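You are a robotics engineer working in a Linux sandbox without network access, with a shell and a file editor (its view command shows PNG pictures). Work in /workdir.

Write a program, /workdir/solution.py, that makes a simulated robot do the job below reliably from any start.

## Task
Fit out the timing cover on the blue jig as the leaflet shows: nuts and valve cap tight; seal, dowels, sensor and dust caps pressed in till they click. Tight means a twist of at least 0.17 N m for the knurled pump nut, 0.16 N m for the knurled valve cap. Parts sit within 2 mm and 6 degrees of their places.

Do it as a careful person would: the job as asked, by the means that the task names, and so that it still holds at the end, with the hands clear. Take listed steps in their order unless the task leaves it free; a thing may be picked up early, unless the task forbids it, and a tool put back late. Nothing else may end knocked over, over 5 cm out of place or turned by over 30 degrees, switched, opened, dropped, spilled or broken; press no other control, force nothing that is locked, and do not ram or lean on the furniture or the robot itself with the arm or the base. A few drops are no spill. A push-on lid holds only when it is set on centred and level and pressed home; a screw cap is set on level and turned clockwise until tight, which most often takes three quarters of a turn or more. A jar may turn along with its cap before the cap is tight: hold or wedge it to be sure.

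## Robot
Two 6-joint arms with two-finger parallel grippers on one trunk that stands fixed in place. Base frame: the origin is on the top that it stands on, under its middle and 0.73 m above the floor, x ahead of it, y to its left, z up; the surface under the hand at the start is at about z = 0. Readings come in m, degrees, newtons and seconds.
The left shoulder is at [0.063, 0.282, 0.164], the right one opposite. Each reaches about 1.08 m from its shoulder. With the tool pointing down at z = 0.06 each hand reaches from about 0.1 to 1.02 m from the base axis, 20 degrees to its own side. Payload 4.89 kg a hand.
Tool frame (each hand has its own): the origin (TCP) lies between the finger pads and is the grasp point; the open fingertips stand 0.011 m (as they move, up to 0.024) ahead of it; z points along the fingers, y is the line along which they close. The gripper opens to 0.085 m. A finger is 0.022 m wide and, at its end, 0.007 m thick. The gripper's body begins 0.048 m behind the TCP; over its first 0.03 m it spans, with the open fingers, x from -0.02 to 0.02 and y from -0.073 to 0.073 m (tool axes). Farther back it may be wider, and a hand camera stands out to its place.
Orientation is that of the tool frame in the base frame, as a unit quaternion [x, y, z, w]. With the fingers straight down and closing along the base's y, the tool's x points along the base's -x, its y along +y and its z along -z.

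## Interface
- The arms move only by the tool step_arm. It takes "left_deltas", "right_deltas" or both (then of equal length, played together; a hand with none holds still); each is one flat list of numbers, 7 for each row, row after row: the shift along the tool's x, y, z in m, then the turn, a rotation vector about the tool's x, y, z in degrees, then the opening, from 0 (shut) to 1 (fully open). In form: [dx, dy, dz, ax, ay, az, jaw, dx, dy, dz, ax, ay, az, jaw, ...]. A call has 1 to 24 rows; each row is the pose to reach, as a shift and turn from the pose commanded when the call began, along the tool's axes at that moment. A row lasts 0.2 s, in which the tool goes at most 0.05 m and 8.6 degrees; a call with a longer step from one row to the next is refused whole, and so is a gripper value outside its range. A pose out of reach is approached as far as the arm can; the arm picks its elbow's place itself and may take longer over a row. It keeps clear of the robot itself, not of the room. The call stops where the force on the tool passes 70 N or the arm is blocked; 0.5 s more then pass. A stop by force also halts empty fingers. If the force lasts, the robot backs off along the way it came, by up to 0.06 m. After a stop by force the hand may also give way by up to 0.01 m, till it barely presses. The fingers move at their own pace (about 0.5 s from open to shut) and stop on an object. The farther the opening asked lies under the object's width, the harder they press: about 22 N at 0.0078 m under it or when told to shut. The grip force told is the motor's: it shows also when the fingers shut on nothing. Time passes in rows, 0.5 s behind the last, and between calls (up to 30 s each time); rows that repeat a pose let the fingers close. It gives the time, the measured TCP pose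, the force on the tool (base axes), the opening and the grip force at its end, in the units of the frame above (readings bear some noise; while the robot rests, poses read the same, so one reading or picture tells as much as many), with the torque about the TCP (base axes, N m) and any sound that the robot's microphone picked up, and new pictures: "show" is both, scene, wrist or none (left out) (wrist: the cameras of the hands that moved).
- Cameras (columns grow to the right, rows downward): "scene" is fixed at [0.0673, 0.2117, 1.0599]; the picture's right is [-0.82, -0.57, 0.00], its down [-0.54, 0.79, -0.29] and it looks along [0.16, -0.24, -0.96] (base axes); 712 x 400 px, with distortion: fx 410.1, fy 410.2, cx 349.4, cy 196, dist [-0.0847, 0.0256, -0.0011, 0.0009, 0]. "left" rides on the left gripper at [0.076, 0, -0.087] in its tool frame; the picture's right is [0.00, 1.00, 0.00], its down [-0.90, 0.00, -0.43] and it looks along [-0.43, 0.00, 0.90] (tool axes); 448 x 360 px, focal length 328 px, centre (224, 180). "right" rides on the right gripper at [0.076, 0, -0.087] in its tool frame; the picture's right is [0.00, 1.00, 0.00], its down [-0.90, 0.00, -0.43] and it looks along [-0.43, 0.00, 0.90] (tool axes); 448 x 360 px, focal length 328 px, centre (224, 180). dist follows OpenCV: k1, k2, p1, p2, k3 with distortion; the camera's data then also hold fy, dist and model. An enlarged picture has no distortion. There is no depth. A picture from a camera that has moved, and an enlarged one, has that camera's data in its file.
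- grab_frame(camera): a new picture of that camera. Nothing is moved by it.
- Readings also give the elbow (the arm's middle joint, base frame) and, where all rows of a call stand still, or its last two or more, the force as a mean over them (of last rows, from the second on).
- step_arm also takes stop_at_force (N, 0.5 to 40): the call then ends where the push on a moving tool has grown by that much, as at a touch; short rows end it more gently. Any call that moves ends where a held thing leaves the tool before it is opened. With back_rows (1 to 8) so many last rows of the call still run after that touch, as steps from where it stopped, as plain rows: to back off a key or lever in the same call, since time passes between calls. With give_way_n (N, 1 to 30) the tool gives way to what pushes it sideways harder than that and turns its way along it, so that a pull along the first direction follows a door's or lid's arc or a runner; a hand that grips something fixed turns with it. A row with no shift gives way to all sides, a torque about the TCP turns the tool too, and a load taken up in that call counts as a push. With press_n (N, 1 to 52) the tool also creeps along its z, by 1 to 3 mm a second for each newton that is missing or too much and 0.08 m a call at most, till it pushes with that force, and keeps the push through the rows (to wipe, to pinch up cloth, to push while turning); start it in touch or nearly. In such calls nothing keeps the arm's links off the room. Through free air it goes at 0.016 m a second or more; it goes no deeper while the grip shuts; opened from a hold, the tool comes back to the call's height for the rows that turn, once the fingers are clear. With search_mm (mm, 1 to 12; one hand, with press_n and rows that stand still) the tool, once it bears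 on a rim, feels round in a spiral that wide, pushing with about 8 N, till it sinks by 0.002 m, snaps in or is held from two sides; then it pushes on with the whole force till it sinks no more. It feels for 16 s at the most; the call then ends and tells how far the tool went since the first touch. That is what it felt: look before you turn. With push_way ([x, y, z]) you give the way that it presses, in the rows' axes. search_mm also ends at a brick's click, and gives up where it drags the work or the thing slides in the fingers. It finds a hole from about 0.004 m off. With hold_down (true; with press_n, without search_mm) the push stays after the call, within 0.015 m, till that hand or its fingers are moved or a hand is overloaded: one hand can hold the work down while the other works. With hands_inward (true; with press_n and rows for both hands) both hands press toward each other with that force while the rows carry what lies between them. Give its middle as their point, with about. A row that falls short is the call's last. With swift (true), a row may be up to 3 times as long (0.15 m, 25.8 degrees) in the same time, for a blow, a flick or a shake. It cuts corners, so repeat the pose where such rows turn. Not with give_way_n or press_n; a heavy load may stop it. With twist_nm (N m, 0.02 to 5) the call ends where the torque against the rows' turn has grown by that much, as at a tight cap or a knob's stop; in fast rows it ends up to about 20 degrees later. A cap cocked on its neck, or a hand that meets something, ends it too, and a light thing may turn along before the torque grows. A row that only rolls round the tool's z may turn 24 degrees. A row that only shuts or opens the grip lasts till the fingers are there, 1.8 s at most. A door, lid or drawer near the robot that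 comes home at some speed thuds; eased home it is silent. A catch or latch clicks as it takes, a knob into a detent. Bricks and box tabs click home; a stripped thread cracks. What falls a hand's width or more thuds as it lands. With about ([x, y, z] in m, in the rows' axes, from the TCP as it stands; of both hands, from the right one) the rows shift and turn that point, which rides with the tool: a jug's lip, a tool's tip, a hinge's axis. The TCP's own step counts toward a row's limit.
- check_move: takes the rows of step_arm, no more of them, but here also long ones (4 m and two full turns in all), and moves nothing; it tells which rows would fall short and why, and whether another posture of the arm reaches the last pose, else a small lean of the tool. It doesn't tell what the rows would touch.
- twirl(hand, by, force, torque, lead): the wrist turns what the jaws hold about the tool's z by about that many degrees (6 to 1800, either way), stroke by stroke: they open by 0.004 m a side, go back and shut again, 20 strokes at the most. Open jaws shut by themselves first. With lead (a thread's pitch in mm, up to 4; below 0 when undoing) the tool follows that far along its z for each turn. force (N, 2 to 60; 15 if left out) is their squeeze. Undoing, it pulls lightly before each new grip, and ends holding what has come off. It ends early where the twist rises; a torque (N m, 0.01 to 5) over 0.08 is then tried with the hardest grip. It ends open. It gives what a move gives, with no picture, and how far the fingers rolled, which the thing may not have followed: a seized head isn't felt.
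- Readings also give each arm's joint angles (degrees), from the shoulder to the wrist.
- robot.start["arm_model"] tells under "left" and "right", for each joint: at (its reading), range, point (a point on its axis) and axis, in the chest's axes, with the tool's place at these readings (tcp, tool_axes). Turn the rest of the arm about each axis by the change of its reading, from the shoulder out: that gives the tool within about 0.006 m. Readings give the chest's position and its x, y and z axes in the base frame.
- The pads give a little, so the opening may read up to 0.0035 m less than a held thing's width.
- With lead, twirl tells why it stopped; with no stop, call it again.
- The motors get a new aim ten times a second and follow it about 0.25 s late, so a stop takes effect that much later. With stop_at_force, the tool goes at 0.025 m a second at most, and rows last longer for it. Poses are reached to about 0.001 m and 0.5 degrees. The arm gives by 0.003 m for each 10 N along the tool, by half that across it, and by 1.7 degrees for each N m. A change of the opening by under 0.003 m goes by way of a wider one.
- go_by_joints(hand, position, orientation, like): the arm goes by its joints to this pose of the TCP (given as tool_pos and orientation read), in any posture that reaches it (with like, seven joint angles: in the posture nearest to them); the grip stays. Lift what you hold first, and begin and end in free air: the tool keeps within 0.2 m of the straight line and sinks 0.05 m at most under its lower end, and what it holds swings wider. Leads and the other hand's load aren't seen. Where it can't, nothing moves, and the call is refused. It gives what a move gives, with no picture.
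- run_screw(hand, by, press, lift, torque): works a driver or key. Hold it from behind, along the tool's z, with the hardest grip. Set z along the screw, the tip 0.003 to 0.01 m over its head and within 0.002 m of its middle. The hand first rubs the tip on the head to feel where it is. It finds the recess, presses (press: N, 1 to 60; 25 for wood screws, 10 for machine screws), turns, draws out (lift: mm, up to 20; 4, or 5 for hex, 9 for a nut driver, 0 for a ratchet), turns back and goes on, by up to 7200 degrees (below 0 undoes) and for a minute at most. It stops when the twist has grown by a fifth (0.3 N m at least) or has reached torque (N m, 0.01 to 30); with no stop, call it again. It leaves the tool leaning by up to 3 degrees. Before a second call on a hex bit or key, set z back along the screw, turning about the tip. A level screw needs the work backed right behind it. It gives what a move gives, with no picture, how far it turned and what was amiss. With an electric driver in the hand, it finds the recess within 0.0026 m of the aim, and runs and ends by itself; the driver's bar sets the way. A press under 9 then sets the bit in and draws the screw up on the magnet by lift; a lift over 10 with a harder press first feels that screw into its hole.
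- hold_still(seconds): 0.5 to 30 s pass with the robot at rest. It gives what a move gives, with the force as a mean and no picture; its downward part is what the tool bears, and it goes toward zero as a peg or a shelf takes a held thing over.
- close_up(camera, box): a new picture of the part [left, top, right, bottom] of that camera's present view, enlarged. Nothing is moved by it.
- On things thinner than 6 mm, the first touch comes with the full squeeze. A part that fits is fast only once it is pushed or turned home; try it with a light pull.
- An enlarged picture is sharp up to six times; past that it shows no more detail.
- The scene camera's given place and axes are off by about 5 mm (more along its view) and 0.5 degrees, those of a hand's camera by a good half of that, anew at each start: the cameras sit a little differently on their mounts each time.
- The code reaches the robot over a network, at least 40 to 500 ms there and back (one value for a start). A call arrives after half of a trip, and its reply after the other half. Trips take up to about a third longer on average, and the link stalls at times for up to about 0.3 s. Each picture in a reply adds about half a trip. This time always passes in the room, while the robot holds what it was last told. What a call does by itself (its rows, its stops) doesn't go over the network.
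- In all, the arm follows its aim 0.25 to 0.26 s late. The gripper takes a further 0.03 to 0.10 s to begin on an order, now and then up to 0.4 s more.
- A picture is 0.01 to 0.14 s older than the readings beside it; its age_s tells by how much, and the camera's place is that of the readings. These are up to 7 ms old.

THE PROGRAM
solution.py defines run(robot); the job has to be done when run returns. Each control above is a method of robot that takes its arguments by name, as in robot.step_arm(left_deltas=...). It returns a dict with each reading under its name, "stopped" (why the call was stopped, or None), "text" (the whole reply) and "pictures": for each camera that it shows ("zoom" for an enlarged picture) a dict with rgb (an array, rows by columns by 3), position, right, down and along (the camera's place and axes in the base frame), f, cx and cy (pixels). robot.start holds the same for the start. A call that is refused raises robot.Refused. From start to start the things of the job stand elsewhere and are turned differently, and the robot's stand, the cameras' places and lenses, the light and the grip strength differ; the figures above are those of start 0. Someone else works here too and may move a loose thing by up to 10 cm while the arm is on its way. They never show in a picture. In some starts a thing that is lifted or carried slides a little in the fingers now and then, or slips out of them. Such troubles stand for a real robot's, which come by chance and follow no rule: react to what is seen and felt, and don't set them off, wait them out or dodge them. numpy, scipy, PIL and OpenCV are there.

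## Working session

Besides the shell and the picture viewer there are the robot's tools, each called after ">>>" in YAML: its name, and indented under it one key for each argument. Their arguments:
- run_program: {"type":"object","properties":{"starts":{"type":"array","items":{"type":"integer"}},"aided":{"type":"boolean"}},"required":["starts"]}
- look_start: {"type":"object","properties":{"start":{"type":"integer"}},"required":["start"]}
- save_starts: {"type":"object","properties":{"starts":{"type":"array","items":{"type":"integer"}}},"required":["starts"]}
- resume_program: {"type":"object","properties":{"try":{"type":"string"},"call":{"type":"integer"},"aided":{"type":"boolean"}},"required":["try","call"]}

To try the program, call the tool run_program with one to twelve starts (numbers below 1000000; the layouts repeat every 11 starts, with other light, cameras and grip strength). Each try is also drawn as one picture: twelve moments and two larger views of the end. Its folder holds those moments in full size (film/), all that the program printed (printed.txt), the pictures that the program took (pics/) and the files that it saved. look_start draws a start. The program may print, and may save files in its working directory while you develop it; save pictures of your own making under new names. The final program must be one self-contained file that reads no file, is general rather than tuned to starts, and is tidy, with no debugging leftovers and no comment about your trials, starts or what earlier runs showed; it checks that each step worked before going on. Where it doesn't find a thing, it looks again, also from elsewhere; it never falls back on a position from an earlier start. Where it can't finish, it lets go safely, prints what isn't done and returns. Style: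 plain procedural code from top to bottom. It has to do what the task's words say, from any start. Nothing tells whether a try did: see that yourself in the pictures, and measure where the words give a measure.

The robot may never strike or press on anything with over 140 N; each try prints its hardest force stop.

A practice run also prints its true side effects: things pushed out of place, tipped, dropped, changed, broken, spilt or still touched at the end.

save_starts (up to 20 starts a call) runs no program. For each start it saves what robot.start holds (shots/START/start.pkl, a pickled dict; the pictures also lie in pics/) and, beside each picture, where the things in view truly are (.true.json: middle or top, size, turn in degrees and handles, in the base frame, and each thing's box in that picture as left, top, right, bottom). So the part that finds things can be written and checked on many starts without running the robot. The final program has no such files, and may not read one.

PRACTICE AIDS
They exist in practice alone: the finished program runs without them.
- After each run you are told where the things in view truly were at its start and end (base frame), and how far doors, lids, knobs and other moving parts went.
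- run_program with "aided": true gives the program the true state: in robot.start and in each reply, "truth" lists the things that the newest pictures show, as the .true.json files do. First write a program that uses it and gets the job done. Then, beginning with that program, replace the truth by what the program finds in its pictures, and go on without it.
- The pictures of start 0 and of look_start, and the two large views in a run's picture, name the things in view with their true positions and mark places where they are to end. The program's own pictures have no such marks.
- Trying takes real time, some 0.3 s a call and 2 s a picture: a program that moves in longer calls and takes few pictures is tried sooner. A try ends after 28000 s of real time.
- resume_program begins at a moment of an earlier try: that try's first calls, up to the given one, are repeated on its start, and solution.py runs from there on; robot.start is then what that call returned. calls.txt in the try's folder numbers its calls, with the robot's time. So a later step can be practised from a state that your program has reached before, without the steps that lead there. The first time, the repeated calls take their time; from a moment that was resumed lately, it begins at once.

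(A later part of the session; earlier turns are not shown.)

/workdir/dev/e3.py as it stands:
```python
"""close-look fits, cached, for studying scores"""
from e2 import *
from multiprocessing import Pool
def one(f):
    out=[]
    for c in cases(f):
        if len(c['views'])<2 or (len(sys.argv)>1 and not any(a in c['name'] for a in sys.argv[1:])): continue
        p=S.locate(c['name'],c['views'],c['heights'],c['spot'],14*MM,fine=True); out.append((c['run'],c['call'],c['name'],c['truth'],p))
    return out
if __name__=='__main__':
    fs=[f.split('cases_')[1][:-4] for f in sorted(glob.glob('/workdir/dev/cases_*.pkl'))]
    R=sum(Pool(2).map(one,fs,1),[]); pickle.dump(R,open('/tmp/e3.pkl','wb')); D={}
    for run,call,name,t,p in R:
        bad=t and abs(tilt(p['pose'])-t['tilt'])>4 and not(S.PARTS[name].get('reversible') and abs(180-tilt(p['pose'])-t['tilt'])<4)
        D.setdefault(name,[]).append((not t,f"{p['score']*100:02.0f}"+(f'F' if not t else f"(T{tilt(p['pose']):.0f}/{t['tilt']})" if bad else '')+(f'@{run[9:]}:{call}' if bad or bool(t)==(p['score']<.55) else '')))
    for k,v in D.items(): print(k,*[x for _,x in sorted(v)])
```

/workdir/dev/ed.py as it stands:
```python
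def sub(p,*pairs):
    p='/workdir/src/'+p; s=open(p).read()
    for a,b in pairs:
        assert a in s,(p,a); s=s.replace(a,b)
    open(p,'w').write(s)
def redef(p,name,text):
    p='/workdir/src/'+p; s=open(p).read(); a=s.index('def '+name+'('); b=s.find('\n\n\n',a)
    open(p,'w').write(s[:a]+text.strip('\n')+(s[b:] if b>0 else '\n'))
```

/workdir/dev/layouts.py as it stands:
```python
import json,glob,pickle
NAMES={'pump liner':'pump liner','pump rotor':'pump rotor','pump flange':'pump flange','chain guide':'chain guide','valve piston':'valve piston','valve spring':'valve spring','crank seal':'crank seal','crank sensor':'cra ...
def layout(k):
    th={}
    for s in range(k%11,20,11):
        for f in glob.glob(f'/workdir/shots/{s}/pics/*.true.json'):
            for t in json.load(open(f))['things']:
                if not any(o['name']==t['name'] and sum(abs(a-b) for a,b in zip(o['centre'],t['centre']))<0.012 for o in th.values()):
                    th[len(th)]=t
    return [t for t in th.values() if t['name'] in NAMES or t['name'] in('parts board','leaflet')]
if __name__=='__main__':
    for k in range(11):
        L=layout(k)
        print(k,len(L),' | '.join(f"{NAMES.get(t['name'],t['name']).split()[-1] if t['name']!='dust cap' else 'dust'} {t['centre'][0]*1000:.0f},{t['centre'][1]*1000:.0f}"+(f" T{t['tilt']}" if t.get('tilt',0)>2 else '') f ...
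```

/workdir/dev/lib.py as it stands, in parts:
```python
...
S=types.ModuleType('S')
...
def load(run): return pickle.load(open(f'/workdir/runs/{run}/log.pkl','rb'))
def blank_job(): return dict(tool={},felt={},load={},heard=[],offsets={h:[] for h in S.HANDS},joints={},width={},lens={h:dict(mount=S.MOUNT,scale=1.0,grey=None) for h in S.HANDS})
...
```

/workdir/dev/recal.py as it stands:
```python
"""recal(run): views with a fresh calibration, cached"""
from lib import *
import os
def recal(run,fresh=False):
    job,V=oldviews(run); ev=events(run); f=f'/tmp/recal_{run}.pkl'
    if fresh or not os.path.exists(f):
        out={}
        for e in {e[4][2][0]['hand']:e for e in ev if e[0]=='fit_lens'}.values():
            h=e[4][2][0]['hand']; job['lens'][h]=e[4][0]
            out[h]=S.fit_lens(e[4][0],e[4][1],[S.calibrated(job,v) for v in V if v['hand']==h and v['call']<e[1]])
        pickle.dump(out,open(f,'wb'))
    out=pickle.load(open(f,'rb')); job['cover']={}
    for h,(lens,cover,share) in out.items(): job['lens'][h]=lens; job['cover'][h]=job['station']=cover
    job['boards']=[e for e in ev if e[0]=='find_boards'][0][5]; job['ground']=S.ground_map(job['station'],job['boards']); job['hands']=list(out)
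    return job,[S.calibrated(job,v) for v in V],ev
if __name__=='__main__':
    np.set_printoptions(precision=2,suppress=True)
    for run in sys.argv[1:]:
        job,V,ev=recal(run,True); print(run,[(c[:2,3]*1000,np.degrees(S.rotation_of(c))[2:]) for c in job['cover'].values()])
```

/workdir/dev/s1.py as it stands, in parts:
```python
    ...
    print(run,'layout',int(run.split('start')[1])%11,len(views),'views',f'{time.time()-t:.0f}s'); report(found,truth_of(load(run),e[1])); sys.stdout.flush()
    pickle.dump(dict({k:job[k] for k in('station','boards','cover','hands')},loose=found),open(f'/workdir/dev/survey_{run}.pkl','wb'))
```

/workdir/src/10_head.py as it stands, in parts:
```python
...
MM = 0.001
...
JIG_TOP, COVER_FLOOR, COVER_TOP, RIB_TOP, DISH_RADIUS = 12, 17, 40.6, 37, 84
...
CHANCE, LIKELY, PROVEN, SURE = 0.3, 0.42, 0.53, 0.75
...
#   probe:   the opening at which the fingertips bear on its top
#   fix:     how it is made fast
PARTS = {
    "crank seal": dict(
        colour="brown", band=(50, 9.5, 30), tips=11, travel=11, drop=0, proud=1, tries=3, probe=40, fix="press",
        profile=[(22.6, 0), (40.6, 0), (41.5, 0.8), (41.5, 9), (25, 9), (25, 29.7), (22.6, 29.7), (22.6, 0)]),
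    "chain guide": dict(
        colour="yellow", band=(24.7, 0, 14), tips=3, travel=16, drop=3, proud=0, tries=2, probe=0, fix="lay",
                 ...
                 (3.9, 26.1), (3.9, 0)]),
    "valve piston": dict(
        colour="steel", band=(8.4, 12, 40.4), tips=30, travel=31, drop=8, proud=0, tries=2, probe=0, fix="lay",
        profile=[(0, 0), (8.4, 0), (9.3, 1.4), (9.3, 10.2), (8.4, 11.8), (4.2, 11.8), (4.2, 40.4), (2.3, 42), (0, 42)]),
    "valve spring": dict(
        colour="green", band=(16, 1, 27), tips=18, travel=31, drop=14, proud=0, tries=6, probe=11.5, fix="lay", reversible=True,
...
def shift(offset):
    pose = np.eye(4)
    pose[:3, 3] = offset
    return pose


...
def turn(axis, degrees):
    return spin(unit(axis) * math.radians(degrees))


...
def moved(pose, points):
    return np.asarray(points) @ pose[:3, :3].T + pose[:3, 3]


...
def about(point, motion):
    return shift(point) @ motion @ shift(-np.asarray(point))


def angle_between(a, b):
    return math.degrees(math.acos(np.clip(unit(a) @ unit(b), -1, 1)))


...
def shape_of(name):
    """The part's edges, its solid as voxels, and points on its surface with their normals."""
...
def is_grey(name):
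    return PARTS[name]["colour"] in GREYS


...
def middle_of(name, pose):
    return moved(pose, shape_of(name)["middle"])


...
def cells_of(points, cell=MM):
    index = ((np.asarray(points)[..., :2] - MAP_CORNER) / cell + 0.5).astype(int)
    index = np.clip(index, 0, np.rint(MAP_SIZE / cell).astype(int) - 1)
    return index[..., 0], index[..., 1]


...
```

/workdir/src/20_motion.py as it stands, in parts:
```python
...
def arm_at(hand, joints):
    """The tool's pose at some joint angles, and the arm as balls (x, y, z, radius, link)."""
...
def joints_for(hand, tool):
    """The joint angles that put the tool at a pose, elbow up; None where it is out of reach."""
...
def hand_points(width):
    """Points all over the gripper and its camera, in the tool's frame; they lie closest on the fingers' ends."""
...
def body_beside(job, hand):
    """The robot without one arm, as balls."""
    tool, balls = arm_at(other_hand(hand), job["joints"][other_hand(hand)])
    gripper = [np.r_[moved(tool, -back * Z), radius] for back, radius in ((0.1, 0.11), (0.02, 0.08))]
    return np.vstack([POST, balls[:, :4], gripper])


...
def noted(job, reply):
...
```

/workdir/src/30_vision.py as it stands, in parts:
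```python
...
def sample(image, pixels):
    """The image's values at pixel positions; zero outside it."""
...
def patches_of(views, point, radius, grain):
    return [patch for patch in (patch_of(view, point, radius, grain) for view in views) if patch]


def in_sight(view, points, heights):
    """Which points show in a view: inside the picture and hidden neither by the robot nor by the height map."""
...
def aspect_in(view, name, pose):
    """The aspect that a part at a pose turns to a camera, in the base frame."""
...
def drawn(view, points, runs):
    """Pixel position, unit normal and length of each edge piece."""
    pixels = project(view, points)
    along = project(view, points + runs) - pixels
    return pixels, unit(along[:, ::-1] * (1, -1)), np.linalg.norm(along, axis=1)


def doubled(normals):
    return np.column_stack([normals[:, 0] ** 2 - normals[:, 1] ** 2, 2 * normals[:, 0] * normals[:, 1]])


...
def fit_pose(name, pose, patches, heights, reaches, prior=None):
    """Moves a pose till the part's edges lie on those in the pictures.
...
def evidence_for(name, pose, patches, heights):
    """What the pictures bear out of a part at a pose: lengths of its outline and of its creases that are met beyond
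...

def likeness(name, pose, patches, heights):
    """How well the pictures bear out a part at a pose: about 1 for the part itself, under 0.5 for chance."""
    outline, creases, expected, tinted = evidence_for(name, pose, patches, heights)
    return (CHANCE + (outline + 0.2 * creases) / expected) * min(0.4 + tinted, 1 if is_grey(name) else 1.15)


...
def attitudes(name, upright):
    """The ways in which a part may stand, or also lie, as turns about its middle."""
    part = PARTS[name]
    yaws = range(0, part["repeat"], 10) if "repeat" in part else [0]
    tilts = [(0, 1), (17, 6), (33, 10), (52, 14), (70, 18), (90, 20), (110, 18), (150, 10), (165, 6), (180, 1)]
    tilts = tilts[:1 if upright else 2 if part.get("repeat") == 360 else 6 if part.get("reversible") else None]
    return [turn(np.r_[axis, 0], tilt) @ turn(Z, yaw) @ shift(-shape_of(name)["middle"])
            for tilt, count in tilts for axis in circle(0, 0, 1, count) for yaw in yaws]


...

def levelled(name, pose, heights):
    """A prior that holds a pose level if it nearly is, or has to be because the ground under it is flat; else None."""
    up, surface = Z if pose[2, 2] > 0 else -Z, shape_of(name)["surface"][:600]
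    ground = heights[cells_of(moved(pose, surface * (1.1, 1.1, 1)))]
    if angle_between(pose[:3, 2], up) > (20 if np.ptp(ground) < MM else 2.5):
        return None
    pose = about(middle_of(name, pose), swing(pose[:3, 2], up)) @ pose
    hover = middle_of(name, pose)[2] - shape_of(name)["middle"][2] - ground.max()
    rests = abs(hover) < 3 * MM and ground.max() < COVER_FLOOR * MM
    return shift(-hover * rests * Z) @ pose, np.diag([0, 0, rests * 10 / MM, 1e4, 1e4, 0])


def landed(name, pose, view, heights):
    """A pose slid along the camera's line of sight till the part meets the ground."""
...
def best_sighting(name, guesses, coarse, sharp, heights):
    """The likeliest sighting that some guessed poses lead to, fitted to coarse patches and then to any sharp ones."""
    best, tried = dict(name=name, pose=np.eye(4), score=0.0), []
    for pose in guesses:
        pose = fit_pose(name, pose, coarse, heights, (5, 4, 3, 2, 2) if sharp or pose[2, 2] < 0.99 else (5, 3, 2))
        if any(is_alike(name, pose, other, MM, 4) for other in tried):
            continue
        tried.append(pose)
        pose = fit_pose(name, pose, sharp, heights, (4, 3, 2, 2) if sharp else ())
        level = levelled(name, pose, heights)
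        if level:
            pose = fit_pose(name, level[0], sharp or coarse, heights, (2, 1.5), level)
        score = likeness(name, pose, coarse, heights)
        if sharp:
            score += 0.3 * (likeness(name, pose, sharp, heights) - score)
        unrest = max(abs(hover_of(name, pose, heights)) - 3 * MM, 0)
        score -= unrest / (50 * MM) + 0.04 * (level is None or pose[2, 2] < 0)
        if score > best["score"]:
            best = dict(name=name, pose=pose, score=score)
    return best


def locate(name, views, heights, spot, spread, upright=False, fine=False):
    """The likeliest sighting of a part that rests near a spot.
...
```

```bash
cd /workdir && cat > /tmp/e.py <<'EOF'
import sys; sys.path.insert(0,'/workdir/dev')
from ed import *
sub('10_head.py',('''colour="steel", band=(8.4, 12, 40.4), tips=30, travel=31, drop=8, proud=0, tries=2, probe=0, fix="lay",
''','''colour="steel", band=(8.4, 12, 40.4), tips=30, travel=31, drop=8, proud=0, tries=2, probe=0, fix="lay",
        lies=100, polished=True,
'''),
('''#   fix:     how it is made fast
''','''#   fix:     how it is made fast
#   lies:    its tilt when it has fallen over
'''))
redef('30_vision.py','likeness','''
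def sheen_of(name, pose, patches, heights):
    """How much more the pictures are streaked along a part's axis on its faces than beyond either of its ends."""
    streaks, count, axis = np.zeros(3), 1, pose[:3, 2]
    for patch in patches:
        faces = aspect_in(patch, name, pose)[3]
        faces = faces[in_sight(patch, faces, heights)]
        foot = faces - np.outer((faces - pose[:3, 3]) @ axis, axis)
        for k, points in enumerate((faces, foot - 8 * MM * axis, foot + (shape_of(name)["height"] + 8 * MM) * axis)):
            pixels, normals, _ = drawn(patch, points, MM * axis)
            streaks[k] += (np.maximum((sample(patch["marks"], pixels) * doubled(normals)).sum(1), 0) ** 2).sum()
        count += len(faces)
    return max(streaks[0] - streaks[1:].max(), 0) / count


def likeness(name, pose, patches, heights):
    """How well the pictures bear out a part at a pose: about 1 for the part itself, under 0.5 for chance.

    A polished part often shows its highlight more clearly than its outline.
    """
    outline, creases, expected, tinted = evidence_for(name, pose, patches, heights)
    sheen = sheen_of(name, pose, patches, heights) if PARTS[name].get("polished") else 0
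    return (CHANCE + (outline + 0.2 * creases) / expected + 0.6 * sheen) * min(0.4 + tinted, 1 if is_grey(name) else 1.15)
''')
redef('30_vision.py','levelled','''
def levelled(name, pose, heights):
    """A prior that holds a part as it rests on level ground, if it nearly does or the ground is flat; else None."""
    surface, tilt = shape_of(name)["surface"][:600], angle_between(pose[:3, 2], Z)
    lean = min((tilt - rest for rest in (0, 180, PARTS[name].get("lies", 0))), key=abs)
    ground = heights[cells_of(moved(pose, surface * (1.1, 1.1, 1)))]
    if abs(lean) > (20 if np.ptp(ground) < MM else 2.5):
        return None
    pose = about(middle_of(name, pose), turn(np.cross(pose[:3, 2], Z), lean)) @ pose
    hover = moved(pose, shape_of(name)["edges"][:, 0])[:, 2].min() - ground.max()
    rests = abs(hover) < 3 * MM and ground.max() < COVER_FLOOR * MM
    return shift(-hover * rests * Z) @ pose, np.diag([0, 0, rests * 10 / MM, 1e4, 1e4, 0])
''')
EOF
python /tmp/e.py; cd dev; python - <<'EOF'
from lib import *
for n in S.PARTS: print(n, np.round(S.shape_of(n)['edges'][:,0,2].min()*1000,2), np.round((S.shape_of(n)['edges'][:,0,2].max()-S.shape_of(n)['height'])*1000,2),end='; ')
EOF
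cat > w3.py <<'EOF'
from recal import *
np.set_printoptions(precision=1,suppress=True,linewidth=200)
name='valve piston'
for run,sets,c in (('014_start49',[(585,588,591),(595,598,601),(607,610,619),(588,598),(585,607)],(349,-380,23)),('014_start47',[(741,744),(747,750,753),(747,750),(757,760,763),(766,772)],(304,-539,8))):
  job,V,ev=recal(run); c=np.array(c)*MM; H=job['ground']; R=S.shape_of(name)['radius']
  for calls in sets:
    views=[v for v in V if v['call'] in calls]; fine=views[0]['zoom']
    p=S.locate(name,views,H,c+(.003,-.004,.004),.014 if fine else .025,fine=fine); P=p['pose']
    print(calls,'%.2f sheen %.2f'%(p['score'],S.sheen_of(name,P,S.patches_of(views,c,R+.03,R/25),H)),(S.middle_of(name,P)-c)*1000,round(tilt(P)),round(np.degrees(np.arctan2(P[1,2],P[0,2]))))
EOF
python w3.py
```

```text
crank seal 0.0 0.0; chain guide 0.0 0.0; pump liner 0.0 0.0; pump rotor 0.0 0.0; pump flange 0.0 0.0; pump nut 0.0 0.0; valve piston 0.0 0.0; valve spring 0.0 0.0; valve cap 0.0 0.0; dowel 0.0 0.0; crank sensor 0.0 0.0; dust cap 0.0 0.0; (585, 588, 591) 0.68 sheen 0.48 [ 0.8 -0.4 -5.3] 100 122
(595, 598, 601) 0.46 sheen 0.50 [  0.5  -3.4 -12.9] 100 125
(607, 610, 619) 0.16 sheen 0.00 [ 10.7 -18.8   2.8] 156 -129
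(588, 598) 0.63 sheen 0.38 [ 2.5  3.1 -0.5] 100 132
(585, 607) 0.67 sheen 0.49 [ 1.2  2.2 -5.2] 100 126
(741, 744) 0.68 sheen 0.38 [ 3.4 -0.5 -0.6] 100 89
(747, 750, 753) 0.80 sheen 0.57 [ 0.5 -0.2 -0.5] 100 87
(747, 750) 0.82 sheen 0.57 [ 1.2 -0.9 -3.7] 100 89
(757, 760, 763) 0.80 sheen 0.47 [ 3.4 -0.  -0.5] 100 86
(766, 772) 0.46 sheen 0.46 [ 1.1 -0.5  1.2] 121 89
```

```bash
cd /workdir && cat > /tmp/e.py <<'EOF'
import sys; sys.path.insert(0,'/workdir/dev')
from ed import *
sub('30_vision.py',('''    if abs(lean) > (20 if np.ptp(ground) < MM else 2.5):
''','''    flat = np.ptp(ground) < MM
    if abs(lean) > (20 if flat else 2.5):
'''),('rests = abs(hover) < 3 * MM and','rests = abs(hover) < (12 if flat else 3) * MM and'),
('''    return [turn(np.r_[axis, 0], tilt) @ turn(Z, yaw)''','''    tilts += [(part["lies"], 45)] if "lies" in part and not upright else []
    return [turn(np.r_[axis, 0], tilt) @ turn(Z, yaw)'''),
('''        pose = fit_pose(name, pose, coarse, heights, (5, 4, 3, 2, 2) if sharp or pose[2, 2] < 0.99 else (5, 3, 2))
''','''        fallen = levelled(name, pose, heights) if "lies" in PARTS[name] and abs(pose[2, 2]) < 0.5 else None
        reaches = (2, 2) if fallen else (5, 4, 3, 2, 2) if sharp or pose[2, 2] < 0.99 else (5, 3, 2)
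        pose = fit_pose(name, fallen[0] if fallen else pose, coarse, heights, reaches, fallen)
'''),('(4, 3, 2, 2) if sharp else ())','(4, 3, 2, 2) if sharp else (), fallen)'))
EOF
python /tmp/e.py; cd dev; python w3.py; time python e3.py
```

```text
(585, 588, 591) 0.63 sheen 0.43 [ 2.6  2.3 -0.6] 100 128
(595, 598, 601) 0.70 sheen 0.51 [-0.5 -0.1 -0.5] 100 125
(607, 610, 619) 0.16 sheen 0.00 [ 10.7 -18.8   2.8] 156 -129
(588, 598) 0.63 sheen 0.38 [ 2.5  3.1 -0.5] 100 132
(585, 607) 0.72 sheen 0.47 [ 3.4  2.3 -0.5] 100 125
(741, 744) 0.63 sheen 0.52 [ 0.4 -0.2 -0.5] 100 87
(747, 750, 753) 0.80 sheen 0.56 [ 0.6 -0.2 -0.5] 100 87
(747, 750) 0.80 sheen 0.55 [ 4.1 -0.3 -0.5] 100 86
(757, 760, 763) 0.80 sheen 0.48 [ 3.5 -0.1 -0.5] 100 87
(766, 772) 0.53 sheen 0.46 [-0.6  0.4 -0.5] 100 89
crank seal 71 72 74 77 79 79 79 80 82 83 83 83 84 84 87 88 35F
chain guide 101 102 102 102 102 105 106 107 109 109 110 111 91 91 97 98 98 99
pump liner 62 64 66 71 71 72 74 75 75 75 76 78 79 80 80 88
pump rotor 58 63 64 66 67 68 69 69 71 72 73 74 77 77 77 78 78 14F 14F
pump flange 66 68 68 69 70 70 71 71 72 72 73 74 75 76 78 78 80 81 82 00F
pump nut 100 100 100 100 100 101 101 101 102 102 103 103 103 106 84 88 88 88 88 90 91 91 91 92 94 96 96 97 98 99 99 00F 84F@37:408
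valve piston 64 65 65 66 70 70 71 71 72 73 74 74 74 74 75 75 75 75 76 76 76 77 77 77 77 77 80 48F 49F
valve spring 24(T41/0)@36:667 60(T8/0)@42:744 71 80 82 83 84 84 87 87 87 88 88 88 90 91 91 93 93
valve cap 100 101 101 105 39@28:472 76 77 79 80 81 81 81 82 82 82 82 84 84 85 85 85 85 85 86 86 87 87 87 87 88 90 90 90 91 91 91 91 91 91 93 93 93 96 97 97 98 99 00F 54F
dowel 101 102 104 104 104 105 105 105 105 105 106 106 106 106 106 107 107 108 109 109 110 110 113 92 92 93 95 99 99 99
crank sensor 76 76 77 77 78 78 79 79 79 80 80 84 84 85 86
dust cap 102 102 103 103 104 104 104 104 104 105 105 106 106 106 106 106 107 107 107 107 108 108 109 109 109 109 110 111 111 89 95
real	2m6.771s
user	4m2.223s
sys	0m4.384s
```

```bash
cd /workdir/dev && cat > w4.py <<'EOF'
from recal import *
np.set_printoptions(precision=2,suppress=True,linewidth=200)
name='valve piston'
for run,sets,c,yaw in (('014_start49',[(585,588,591),(607,610,619)],(349,-380,22.5),126),('014_start47',[(741,744),(747,750),(747,),(750,),(753,)],(304.5,-539.2,7.5),87)):
  job,V,ev=recal(run); c=np.array(c)*MM; H=job['ground']; R=S.shape_of(name)['radius']
  for calls in sets:
    views=[v for v in V if v['call'] in calls]
    for g in (25,60)[:1+views[0]['zoom']]:
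        pa=S.patches_of(views,c,R+.03,R/g); out=[]
        for d in range(-6,7):
            P=S.shift(c)@S.turn(S.Z,yaw)@S.shift(S.Y*d*MM)@S.turn(S.Y,100)@S.shift(-S.shape_of(name)['middle']); e=S.evidence_for(name,P,pa,H)
            out.append((.3+(e[0]+.2*e[1])/e[2],S.sheen_of(name,P,pa,H)))
        print(calls,g,*np.int32(np.array(out).T*100))
EOF
python w4.py
```

```text
(585, 588, 591) 25 [48 48 42 41 37 40 40 33 33 33 32 33 33] [44 44 43 41 45 48 47 48 48 46 43 42 39]
(607, 610, 619) 25 [31 32 34 34 35 36 40 39 37 33 30 28 28] [41 42 41 41 43 38 36 37 40 39 35 33 27]
(741, 744) 25 [50 52 52 52 36 35 35 25 25 26 34 39 37] [30 34 36 37 43 49 52 53 58 58 53 48 49]
(747, 750) 25 [52 54 54 54 55 55 54 46 49 44 40 37 30] [45 48 51 54 54 56 64 65 63 60 56 54 51]
(747, 750) 60 [30 42 41 49 47 46 46 46 50 40 26 25 29] [34 41 41 46 45 47 55 53 53 49 46 40 43]
(747,) 25 [51 55 55 54 55 58 55 42 45 45 45 45 34] [37 41 45 50 52 54 60 63 60 56 53 51 49]
(747,) 60 [26 49 49 49 41 41 42 56 57 36 24 25 32] [24 34 33 39 45 48 53 49 50 48 44 42 42]
(750,) 25 [53 54 53 54 54 52 53 51 53 43 35 28 26] [53 55 57 58 56 58 66 67 66 63 58 57 53]
(750,) 60 [35 35 35 50 52 50 50 36 44 42 28 25 26] [44 48 47 52 45 45 56 57 56 50 47 39 43]
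(753,) 25 [41 35 36 36 46 52 52 53 54 50 34 29 32] [20 24 27 31 34 36 44 44 40 37 40 42 41]
(753,) 60 [ 6 22 24 29 28 41 47 49 46 22  7 24 25] [16 22 24 29 30 32 42 36 34 32 36 36 33]
```

```bash
cd /workdir && cat src/50_planning.py
```

```text
# ----------------------------------------------------------------------------------------------------- planning

@functools.cache
def grips_of(name):
    """The ways to hold a part, the best first; each has the tool's pose in the part's frame.

    The fingers always close across the part's axis. At a pitch of 0 they point along it, from the top.
    """
    part, shape = PARTS[name], shape_of(name)
    width, low, high = np.array(part["band"]) * MM
    band, usual = np.linspace(low, high, 50)[:, None] * Z, (low + high) / 2 - part["tips"] * MM
    grips = []
    for pitch, aside, deeper in itertools.product(range(-165, 181, 15), (0, 4, -4, 8, -8), np.arange(-15, 19, 1.5)):
        tips = shift((low + high) / 2 * Z) @ turn(Y, pitch) @ DOWN @ shift((aside * MM, 0, usual + deeper * MM))
        x, _, z = moved(inverse(tips), band).T
        contact = ((abs(x) < FINGER[0][0]) & (z < 0)).mean() * (high - low) / MM
        x, y, z = moved(inverse(tips), shape["surface"][:3000]).T
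        fouled = ((abs(x) < FINGER[0][0] + MM) & (z < MM) & (abs(y) > width / 2 + 0.7 * MM)).any()
        if contact > 2 and not fouled and z.min() > -FINGER[2][2] and (pitch or deeper <= 0):
            cost = 0.3 * max(9 - contact, 0) ** 2 + 0.15 * abs(deeper) + 0.4 * abs(aside)
            grips.append(dict(tool=tips @ shift(-tips_ahead(width) * Z), pitch=pitch,
                              cost=cost + 0.2 * abs(pitch) + 6 * bool(pitch)))
    return sorted(grips, key=cost_of)


def cost_of(option):
    return option["cost"]


def handiest(options, joints):
    """Stances with the way to them from some joint angles counted into their cost, the best first."""
    return sorted((dict(stance, cost=stance["cost"] + effort(joints, stance["joints"]) / 2) for stance in options),
                  key=cost_of)


def was_refused(job, joints):
    return any(effort(joints, other) < 0.2 for other in job["refused"])


def cramping(maps, points):
    """The cost of how near some points come to anything; infinite where they touch."""
    cells = cells_of(points)
    return next((cost for cost, heights in maps if (points[:, 2] > heights[cells] + 0.7 * MM).all()), math.inf)


def stances(job, hand, name, frame, grip, maps):
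    """The turns about a frame's z at which the hand can reach in with a grip (the tool's pose in that frame)."""
    width, found = width_of(name), {}
    shut = hand_points(round(width, 3))
    for azimuth in PARTS[name].get("azimuths", range(0, 360, 10)):
        tool = frame @ turn(Z, azimuth) @ grip
        lean = angle_between(tool[:3, 2], -Z)
        joints = joints_for(hand, tool) if lean < STEEP else None
        if not in_range(joints) or cramping(maps[-1:], moved(tool, shut)) == math.inf or was_refused(job, joints):
            continue
        costs = {}
        for opening, cost in ((width + 14 * MM, 0), (width + 5 * MM, 3)):
            points = hand_points(round(opening, 3))
            swept = np.vstack([shut] + [points - back * Z for back in (0, 0.01, 0.025, 0.045)])
            costs[opening] = cost + cramping(maps, moved(tool, swept)) + 0.1 * lean
        opening = min(costs, key=costs.get)
        points = hand_points(round(opening, 3))
        if costs[opening] < math.inf and is_clear(job, hand, tool, points, maps[-1][1]):
            found[azimuth] = dict(hand=hand, tool=tool, hover=tool @ shift(-0.045 * Z), joints=joints, opening=opening,
                                  cost=costs[opening] + 5 * (body_gap(job, hand, tool, points) < 0.025))
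    return found


def free_spots(job, hand, name, near):
    """A few bare, flat places, handy for a hand, where a part can be put down."""
    flat = cv2.morphologyEx(with_parts(job["fixed"], job["loose"]), cv2.MORPH_GRADIENT, np.ones((3, 3))) == 0
    points = bench_points(job)
    reach = np.linalg.norm(points - moved(MIRROR[hand], ARM_BASE), axis=1)
    handy = (reach > 0.28) & (reach < 0.7) & (abs(points[:, 0] - 0.35) < 0.18) & (points[:, 2] < 16 * MM)
    room = handy * cv2.distanceTransform(np.uint8(flat), cv2.DIST_L2, 5)[cells_of(points)] * MM
    roomy = handy & (room >= min(shape_of(name)["radius"] + 30 * MM, room.max() - 5 * MM))
    spots = []
    for point in sorted(points[roomy], key=functools.partial(distance, near)):
        if len(spots) < 3 and all(distance(point, spot) > 0.08 for spot in spots):
            spots.append(point)
    return spots


def seat_of(job, hand, place):
    return job["cover"][hand] @ shift(np.array(place) * MM)


def seat_stances(job, hand, name, place, grip, maps):
    """The stances in which a grip brings a part to its seat, or as near above it as the part may be let go.

    "stroke" tells by how many degrees the hand can go on clockwise round the seat.
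    """
    part, seat = PARTS[name], seat_of(job, hand, place)
    for drop in range(0, part["drop"] + 1):
        found = stances(job, hand, name, shift(drop * MM * Z) @ seat, grip["tool"], maps)
        for azimuth, stance in found.items():
            stroke = next((more for more in range(0, 150, 10) if (azimuth - more - 10) % 360 not in found), 150)
            stance.update(seat=seat, drop=drop * MM, stroke=stroke,
                          hover=shift((part["travel"] - drop + 8) * MM * Z) @ stance["tool"])
            stance["cost"] += 0.4 * abs(grip["pitch"]) + 0.1 * (150 - stroke) * (part["fix"] == "screw")
        found = {azimuth: stance for azimuth, stance in found.items() if stance["stroke"] > 30 or part["fix"] != "screw"}
        if found:
            return found
    return {}


def resting(name, grip):
    """How a grip puts a part down on the origin: upright or, if that takes too much lean, on its side."""
    attitude = turn(Y, -90 * np.sign(grip["pitch"]) * (abs(grip["pitch"]) > STEEP))
    points = moved(attitude, shape_of(name)["surface"][:3000])
    return shift(-np.r_[points[:, :2].mean(0), points[:, 2].min()]) @ attitude


def bench_stances(job, hand, name, spots, grip, maps):
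    """The stances in which a grip puts a part down at the first of some spots that allows it."""
    for spot in spots:
        found = stances(job, hand, name, shift(spot), resting(name, grip) @ grip["tool"], maps)
        if found:
            return {azimuth: dict(stance, spot=spot, hover=shift(0.02 * Z) @ stance["tool"])
                    for azimuth, stance in found.items()}
    return {}


def with_way_on(job, hand, name, grip, puts, maps):
    """Those stances for laying a part on its side from which it can next be stood up; all of them if there is none."""
    azimuths = set()
    for pitch, half in itertools.product((45, -45), (0, 180)):
        tool = next(other["tool"] for other in grips_of(name) if other["pitch"] == pitch)
        spot = next(iter(puts.values()))["spot"]
        azimuths.update(stances(job, hand, name, shift(spot), resting(name, grip) @ turn(Z, half) @ tool, maps))
    return {azimuth: put for azimuth, put in puts.items() if azimuth in azimuths} or puts


def room_maps(job, part):
    """Height maps of all but one part, ever less widened, each with the cost of needing to come that near."""
    heights = with_parts(job["fixed"], without(job["loose"], [part]))
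    return [(cost, cv2.dilate(heights, cv2.getStructuringElement(cv2.MORPH_ELLIPSE, (2 * room + 1,) * 2)))
            for room, cost in ((5, 0), (3, 2), (2, 5), (1, 12))]


def least_seating_cost(job, name, place, maps):
    """The cost of seating a part that can be gripped in any way."""
    least = math.inf
    for grip, hand in itertools.product(grips_of(name), job["hands"]):
        if grip["cost"] + 0.5 * abs(grip["pitch"]) < least and abs(grip["pitch"]) < STEEP:
            least = min([least] + [grip["cost"] + stance["cost"]
                                   for stance in seat_stances(job, hand, name, place, grip, maps).values()])
    return least


def plans_for(job, part, place):
    """Stances for taking a part, the best first, each with the stances ("puts") for setting it down from that grip.

    It goes to its place on the cover or, if it has none or is better gripped anew, on to the bench.
    """
    name, maps, joints = part["name"], room_maps(job, part), job["joints"]
    job = dict(job, joints=dict.fromkeys(HANDS, PARKED), loose=without(job["loose"], [part]))
    least, plans, best = least_seating_cost(job, name, place, maps) if place else 0, [], math.inf
    poses = [part["pose"]] + [upended(name, part["pose"])] * PARTS[name].get("reversible", False)
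    spots = {hand: free_spots(job, hand, name, part["pose"][:3, 3]) for hand in job["hands"]}
    for grip, hand, pose in itertools.product(grips_of(name), nearest_hands(job, part["pose"][:3, 3]), poses):
        detour = least + 14 * bool(place) + 25 * (abs(grip["pitch"]) > STEEP and pose[2, 2] > -0.5)
        if grip["cost"] + min(0.5 * abs(grip["pitch"]), detour) > best or best <= least + 3:
            continue
        takes = stances(job, hand, name, pose, grip["tool"], maps)
        ways = [(0, seat_stances(job, hand, name, place, grip, maps))] if takes and place else []
        if takes and grip["cost"] + detour < best:
            ways.append((detour, bench_stances(job, hand, name, spots[hand], grip, maps)))
        for (azimuth, stance), (cost, puts) in itertools.product(takes.items(), ways):
            puts = handiest([put for turned, put in puts.items()
                             if "seat" not in put or (turned - azimuth) % PARTS[name].get("repeat", 10) == 0],
                            stance["joints"])
            if puts:
                cost += grip["cost"] + stance["cost"] + puts[0]["cost"] + 6 * (hand != part["hand"])
                cost += 0.3 * effort(joints[hand], stance["joints"])
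                plans.append(dict(stance, grip=grip, pose=pose, puts=puts, cost=cost))
                best = min(best, cost)
    return sorted(plans, key=cost_of)
```

```bash
cd /workdir && cat src/20_motion.py
```

```text
# ---------------------------------------------------------------------------------------------------- the arms

@functools.cache
def link_balls():
    """Balls that enclose an arm: how far each lies along every link, its radius, and the link that it is on."""
    balls = []
    for link, (length, before, beyond, radius) in enumerate(LINKS):
        for along in np.linspace(-before, length + beyond, math.ceil((before + length + beyond) / 0.045) + 1):
            balls.append(np.r_[LINKS[:link, 0], along, np.zeros(len(LINKS) - link - 1), radius, link])
    return np.array(balls)


def arm_at(hand, joints):
    """The tool's pose at some joint angles, and the arm as balls (x, y, z, radius, link)."""
    ahead = np.array([math.cos(joints[0]), math.sin(joints[0]), 0])
    aside = np.array([-ahead[1], ahead[0], 0])
    upper, fore, wrist, under = (math.sin(angle) * ahead + math.cos(angle) * Z
                                 for angle in np.cumsum([joints[1], joints[2], math.pi / 2 - joints[3], math.pi / 2]))
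    z = math.sin(joints[4]) * under + math.cos(joints[4]) * aside
    across = math.cos(joints[4]) * under - math.sin(joints[4]) * aside
    x = -math.cos(joints[5]) * wrist - math.sin(joints[5]) * across
    y = math.sin(joints[5]) * wrist - math.cos(joints[5]) * across
    runs = np.array([Z, aside, upper, -aside, fore, aside, wrist, z])
    tool = np.eye(4)
    tool[:3] = np.column_stack([x, y, z, ARM_BASE + LINKS[:, 0] @ runs])
    centres = moved(MIRROR[hand], ARM_BASE + link_balls()[:, :-2] @ runs)
    return MIRROR[hand] @ tool @ MIRROR[hand], np.hstack([centres, link_balls()[:, -2:]])


def joints_for(hand, tool):
    """The joint angles that put the tool at a pose, elbow up; None where it is out of reach."""
    height, inward, upper, outward, fore, aside, wrist, length = LINKS[:, 0]
    x, _, z, place = (MIRROR[hand] @ tool @ MIRROR[hand])[:3].T
    centre = place - length * z - ARM_BASE - height * Z
    sine = (inward - outward + aside) / max(math.hypot(*centre[:2]), MM)
    if sine > 0.93:
        return None
    heading = math.atan2(centre[1], centre[0]) - math.asin(sine)
    ahead = np.array([math.cos(heading), math.sin(heading), 0])
    dip = math.atan2(-z @ ahead, -z[2])
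    run = math.cos(dip) * ahead - math.sin(dip) * Z
    out, up = (centre - wrist * run) @ ahead, centre[2] - wrist * run[2]
    cosine = (out ** 2 + up ** 2 - upper ** 2 - fore ** 2) / (2 * upper * fore)
    if abs(cosine) > 1:
        return None
    elbow = math.acos(cosine)
    shoulder = math.atan2(out, up) - math.atan2(fore * math.sin(elbow), upper + fore * cosine)
    return np.array([heading, shoulder, elbow, (shoulder + elbow - dip + 1.3) % (2 * math.pi) - 1.3,
                     math.acos(np.clip(z[1] * ahead[0] - z[0] * ahead[1], -1, 1)),
                     math.atan2(np.linalg.det([run, z, x]), -run @ x)])


def tips_ahead(width):
    """How far the fingertips stand ahead of the tool's origin at an opening."""
    return math.sqrt(0.057 ** 2 - (width / 2 - 0.006) ** 2) - 0.033


def finger_boxes(width):
    """The fingers as boxes in the tool's frame, from the tips back."""
    pad, tips = width / 2, tips_ahead(width)
    return [((-half, half), (side * pad, side * (pad + thickness)), (tips - far, tips - near))
            for half, thickness, near, far in FINGER for side in (1, -1)]


@functools.cache
def hand_points(width):
    """Points all over the gripper and its camera, in the tool's frame; they lie closest on the fingers' ends."""
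    clouds = []
    for k, box in enumerate(finger_boxes(width) + HAND_BOXES):
        spacing = (2.5 if k < 2 else 4 if k < 4 else 14) * MM
        grid = np.stack(np.meshgrid(*[np.linspace(a, b, math.ceil(abs(b - a) / spacing) + 1) for a, b in box]), -1)
        clouds.append(grid[~ndimage.binary_erosion(np.ones(grid.shape[:3]))])
    return np.vstack(clouds)


def other_hand(hand):
    return HANDS[1 - HANDS.index(hand)]


def body_beside(job, hand):
    """The robot without one arm, as balls."""
    tool, balls = arm_at(other_hand(hand), job["joints"][other_hand(hand)])
    gripper = [np.r_[moved(tool, -back * Z), radius] for back, radius in ((0.1, 0.11), (0.02, 0.08))]
    return np.vstack([POST, balls[:, :4], gripper])


def in_range(joints):
    return joints is not None and (joints > JOINT_RANGE[:, 0]).all() and (joints < JOINT_RANGE[:, 1]).all()


def body_gap(job, hand, tool, points):
    """How near the arm at a pose, and points that ride with the tool, come to the robot itself; 0 if out of reach."""
    joints = joints_for(hand, tool)
    if not in_range(joints):
        return 0.0
    arm, body = arm_at(hand, joints)[1], body_beside(job, hand)
    riding = np.column_stack([moved(tool, points[::5]), np.full(len(points[::5]), 0.01)])
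    pairs = [(arm, body), (riding, body), (riding, arm[arm[:, 4] <= 4]), (arm[arm[:, 4] >= 5], arm[arm[:, 4] <= 2])]
    return min((cdist(a[:, :3], b[:, :3]) - a[:, 3:4] - b[:, 3]).min() for a, b in pairs)


def is_clear(job, hand, tool, points, heights, margin=BODY_MARGIN):
    """Whether the arm can stand at a pose with nothing of it, or of the points, in the height map or the robot."""
    if gap_under(heights, moved(tool, points)) < 0 or body_gap(job, hand, tool, points) < margin:
        return False
    arm = arm_at(hand, joints_for(hand, tool))[1]
    arm = arm[arm[:, 4] >= 3][:-1]
    skin = unit(np.vstack([-Z, level_points(circle(0, 0, 1, 6), 0), level_points(circle(0, 0, 1, 6), -1)]))
    return gap_under(job["airspace"], arm[:, None, :3] + arm[:, None, 3:4] * skin) > 0


# ------------------------------------------------------------------------------------------------------- moving

def call(job, control, **arguments):
    """Uses one of the robot's controls and takes note of the readings that it gives."""
    try:
        reply = noted(job, getattr(job["robot"], control)(**arguments))
    except job["robot"].Refused as refusal:
        return dict(stopped="refused", text=f"would fall short: {refusal}")
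    return dict(reply, stopped="out of reach") if "approached as far as" in reply["text"] else reply


def noted(job, reply):
    for hand in HANDS:
        if f"{hand}_tool_pos" in reply:
            attitude = spin(Rotation.from_quat(reply[f"{hand}_orientation"]).as_rotvec())
            job["felt"][hand] = shift(reply[f"{hand}_tool_pos"]) @ attitude
            job["joints"][hand] = np.radians(np.delete(reply[f"{hand}_joint angles"], 2))
            job["width"][hand] = reply[f"{hand}_gripper_width"]
            job["load"][hand] = np.r_[reply[f"{hand}_contact_force"], reply[f"{hand}_torque"]]
    job["heard"] += re.findall(r"\w+", reply.get("heard", ""))
    return reply


def straight(start, end, step=0.02):
    """Poses along the straight way between two poses, without the first."""
    twist = rotation_of(inverse(start) @ end)
    count = math.ceil(max(distance(start[:3, 3], end[:3, 3]), 0.35 * np.linalg.norm(twist), 1e-6) / step)
    return [shift((end - start)[:3, 3] * k / count) @ start @ spin(twist * k / count) for k in range(1, count + 1)]


def effort(a, b):
    """Roughly the seconds that it takes to go from some joint angles to others."""
    return float(np.linalg.norm((a - b) * (1.6, 1.6, 1.2, 0.8, 1.0, 0.8)))


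def by_joints(hand, stops):
    """Poses along the way through some sets of joint angles, without the first."""
    return [arm_at(hand, joints)[0] for a, b in zip(stops, stops[1:])
            for joints in np.linspace(a, b, math.ceil(effort(a, b) / 0.05) + 1)[1:]]


def rows_for(job, hand, poses):
    """The rows that lead through some poses, with turns that run on past half a circle."""
    rows, back, twist = [], inverse(job["tool"][hand]), np.zeros(3)
    for pose in poses:
        short = np.degrees(rotation_of(back @ pose))
        twist = min(short, short - 360 * unit(short), key=functools.partial(distance, twist))
        rows.append(np.r_[(back @ pose)[:3, 3], twist, job["jaw"][hand] / FULL_WIDTH])
    return np.array(rows)


def can_follow(job, hand, poses):
    """Whether the robot agrees that it can go through some poses."""
    rows = rows_for(job, hand, poses[::-math.ceil(len(poses) / MAX_ROWS)][::-1])
    return "fall short" not in call(job, "check_move", **{f"{hand}_deltas": rows.ravel().tolist()})["text"]


def track(job, hand, told, step=0.0):
    """Keeps track of the pose that the tool is told to take, from which rows count, and about which it trembles.

    The pose as reckoned from the rows, if it can be, is blended with the readings by a Kalman filter.
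    """
    felt = job["felt"][hand]
    tremble = 0.35 * MM + 0.04 * step + 0.3 * MM * max(np.linalg.norm(job["load"][hand][:3]) - 1.5, 0)
    noise = np.diag([tremble ** 2] * 3 + [(0.002 + 2 * tremble) ** 2] * 3)
    if told is None or (departure(felt, told) ** 2 > 30 * np.diag(noise + job["doubt"][hand]) + (4 * MM) ** 2).any():
        job["tool"][hand], job["doubt"][hand] = felt, noise
        return
    lever = np.eye(6)
    lever[:3, 3:] = np.cross((told - job["tool"][hand])[:3, 3], np.eye(3))
    doubt = lever @ job["doubt"][hand] @ lever.T + np.eye(6) * (0.08 * MM) ** 2
    gain = doubt @ inverse(doubt + noise)
    job["tool"][hand], job["doubt"][hand] = nudged(told, gain @ departure(felt, told)), doubt - gain @ doubt


def play(job, hand, poses, jaws=(), **options):
    """Goes through poses in one call, a row for each; the first rows may have openings of their own."""
    rows, felt = rows_for(job, hand, poses), job["felt"][hand]
    rows[:len(jaws), 6] = np.array(jaws) / FULL_WIDTH
    reply = call(job, "step_arm", **{f"{hand}_deltas": rows.ravel().tolist()}, **options)
    poses = [job["tool"][hand]] + poses
    if "press_n" in options or reply["stopped"] and "row's line" not in reply["text"]:
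        track(job, hand, None)
    elif reply["stopped"]:
        line = [pose for a, b in zip(poses, poses[1:]) for pose in straight(a, b, 0.2 * MM)]
        track(job, hand, min(line, key=lambda pose: distance(pose[:3, 3], job["felt"][hand][:3, 3])))
        way = unit((poses[-1] - poses[0])[:3, 3])
        job["doubt"][hand][:3, :3] += np.outer(way, way) * (0.4 * MM) ** 2
    elif np.array_equal(felt, job["felt"][hand]):
        job["tool"][hand] = poses[-1]
    else:
        track(job, hand, poses[-1], distance(poses[-1][:3, 3], poses[-4:][0][:3, 3]) / 2)
    return reply


def creep(job, hand, goal, crawl=0.0, force=4):
    """Goes straight to a pose, slowing to a crawl for the last stretch; tells whether something stopped it."""
    line = straight(job["tool"][hand], goal, 0.1 * MM)
    left, rows = len(line), []
    while left:
        left = max(left - int(np.clip((left - crawl / (0.1 * MM)) / 3, 10, 50)), 0)
        rows.append(line[-1 - left])
    return any(play(job, hand, rows[first:first + MAX_ROWS], stop_at_force=force)["stopped"]
               for first in range(0, len(rows), MAX_ROWS))


def follow(job, hand, path):
    """Goes along a path, easing off at its ends and corners and with a part in hand; False if it was stopped."""
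    poses, pace = [job["tool"][hand]], 0.038 if job["held"][hand] else 0.09
    for pose in path:
        poses += straight(poses[-1], pose, 4 * MM)
    moves = np.array([np.r_[(b - a)[:3, 3], 0.35 * rotation_of(b @ inverse(a))] for a, b in zip(poses, poses[1:])])
    lengths = np.linalg.norm(moves.reshape(-1, 2, 3), axis=2).max(1)
    way = np.r_[0, np.cumsum(lengths)]
    corners = way[np.r_[True, (unit(moves[1:]) * unit(moves[:-1])).sum(1) < 0.8, True]]
    clock = np.r_[0, np.cumsum(lengths / np.minimum(abs(way[1:, None] - corners).min(1) + 0.02, pace))]
    rows = [poses[k] for k in np.searchsorted(clock, np.arange(1, clock[-3:][0]))] + poses[-2:]
    while rows:
        far = np.linalg.norm(rows_for(job, hand, rows[:MAX_ROWS])[:, 3:6], axis=1) > 150
        count = int(far.argmax()) if far.any() else len(far)
        if play(job, hand, rows[:count], swift=pace > 0.04)["stopped"]:
            return False
        rows = rows[count:]
    return True


def riding_points(job, hand):
    """Points on the gripper and on what it holds, in the tool's frame."""
    held = job["held"][hand]
    points = hand_points(round(max(job["width"][hand], job["jaw"][hand]), 3))
    return np.vstack([points, moved(held["pose"], shape_of(held["name"])["surface"][:200])]) if held else points


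def ways_out(job, hand, tool, points):
    """Short straight ways from a pose into free air: none at all, upward, backward, or back toward the robot."""
    offsets = [0 * Z, 0.05 * Z, -0.06 * tool[:3, 2], 0.12 * Z, -0.12 * tool[:3, 2], 0.06 * (Z - X), 0.2 * Z]
    for offset in offsets:
        path = [tool] + straight(tool, shift(offset) @ tool)
        clear = [is_clear(job, hand, pose, points, job["airspace"]) for pose in path]
        if clear[-1] and clear == sorted(clear):
            yield path


def route(job, hand, goal, onward=()):
    """A path through free air to a goal from which the arm can go onward through some poses; None if there is none."""
    points = riding_points(job, hand)
    if not is_clear(job, hand, goal, points, job["airspace"]):
        return None
    outs, ins = (list(ways_out(job, hand, pose, points)) for pose in (job["tool"][hand], goal))
    plans = []
    for way_out, way_in in itertools.product(outs, ins):
        a, b = joints_for(hand, way_out[-1]), joints_for(hand, way_in[-1])
        high = [np.r_[joints[0], PARKED[1:5], joints[5]] for joints in (a, (a + b) / 2, b)]
        for stops in ([a, b], [a, (a + b + high[1]) / 3, b], [a, high[1], b], [a, high[0], high[2], b]):
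            cost = sum(map(effort, stops, stops[1:])) + 0.1 * (len(way_out) + len(way_in))
            plans.append((cost, way_out[1:], stops, way_in[-2::-1]))
    refusals = 0
    for _, way_out, stops, way_in in sorted(plans, key=lambda plan: plan[0]):
        path, margin = by_joints(hand, stops), (1 + refusals) * BODY_MARGIN
        if refusals < 5 and all(is_clear(job, hand, pose, points, job["airspace"], margin) for pose in path):
            path = way_out + path + way_in + [goal]
            if can_follow(job, hand, path + list(onward)):
                return path
            refusals += 1
    return None


def travel(job, hand, goal):
    """Goes to a pose through free air; False if it did not get there."""
    path = route(job, hand, goal)
    return path is not None and follow(job, hand, path)


def park(job, hand):
    """Swings an arm out to its side, where it is in nobody's way."""
    if effort(job["joints"][hand], PARKED) > 0.1:
        travel(job, hand, arm_at(hand, PARKED)[0])


def set_jaw(job, hand, width):
    job["jaw"][hand] = min(max(width, 0), FULL_WIDTH)
    return play(job, hand, [job["tool"][hand]] * 2)
```

```bash
cd /workdir/dev && cat > w5.py <<'EOF'
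"""body gaps per pair where the robot stopped for its body, and the least gaps that it did reach"""
from lib import *
from scipy.spatial.distance import cdist
np.set_printoptions(precision=0,suppress=True,linewidth=200)
def gaps(job,hand):
    tool=job['felt'][hand]; pts=S.hand_points(round(job['width'][hand],3)); j=S.joints_for(hand,tool)
    arm=S.arm_at(hand,j)[1]; body=S.body_beside(job,hand); riding=np.column_stack([S.moved(tool,pts[::5]),np.full(len(pts[::5]),.01)])
    out=[];info=None
    for a,b in [(arm,body),(riding,body),(riding,arm[arm[:,4]<=4]),(arm[arm[:,4]>=5],arm[arm[:,4]<=2])]:
        d=cdist(a[:,:3],b[:,:3])-a[:,3:4]-b[:,3]; i,k=np.unravel_index(d.argmin(),d.shape)
        if not out or d.min()*1000<min(out): info=(a[i,4] if a.shape[1]>4 else pts[::5][i]*1000,b[k,4] if b.shape[1]>4 else b[k,:3]*1000)
        out.append(d.min()*1000)
    return np.array(out),info,np.degrees(j)
for run in sys.argv[1:]:
    log=load(run); job=blank_job(); ok=[]
    for i,(n,k,r,_) in enumerate(log):
        S.noted(job,r)
        if n=='step_arm':
            h='left' if 'left_deltas' in k else 'right'; g=gaps(job,h)
            if 'approached as far' in r['text']: print(run,i,'STOP',*g)
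            else: ok.append((g[0].min(),i,g))
    for m,i,g in sorted(ok,key=lambda o:o[0])[:3:2]: print(run,i,'ok',*g)
EOF
python w5.py 014_start47 014_start58 014_start48; grep -c "approached as far" ../runs/014*/trace.txt | grep -v ":0"
```

```text
014_start47 634 STOP [173. 417.  14.  40.] (array([-55., -12., -85.]), np.float64(1.0)) [-69. -30. 155.  98. 105. 153.]
014_start47 671 STOP [169. 416.  19.  46.] (array([-20., -70., -84.]), np.float64(1.0)) [-62. -30. 154.  99. 107. 149.]
014_start47 506 ok [176. 484.  14. 126.] (array([ 100.,   25., -125.]), np.float64(4.0)) [-13.   2. 142. 141. 135. -80.]
014_start47 635 ok [173. 417.  14.  40.] (array([-55., -12., -85.]), np.float64(1.0)) [-69. -30. 155.  98. 105. 153.]
014_start58 453 ok [174. 420.  11.  37.] (array([-55., -12., -85.]), np.float64(1.0)) [-72. -30. 155.  98. 104. 154.]
014_start58 712 ok [160. 152.  32.  76.] (array([ 20., -64., -37.]), np.float64(1.0)) [ 10. -24. 146.  90.  73.  25.]
014_start48 858 ok [ 53.   9. 157. 105.] (array([-11.,  18.,  22.]), array([ 0.,  0., 20.])) [  45.    1.  146.  139.   61. -108.]
014_start48 793 ok [ 35.  10. 136. 122.] (array([-55.,  13., -85.]), array([  0.,   0., 120.])) [  54.   -2.  143.  138.   75. -101.]
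../runs/014_start47/trace.txt:2
```

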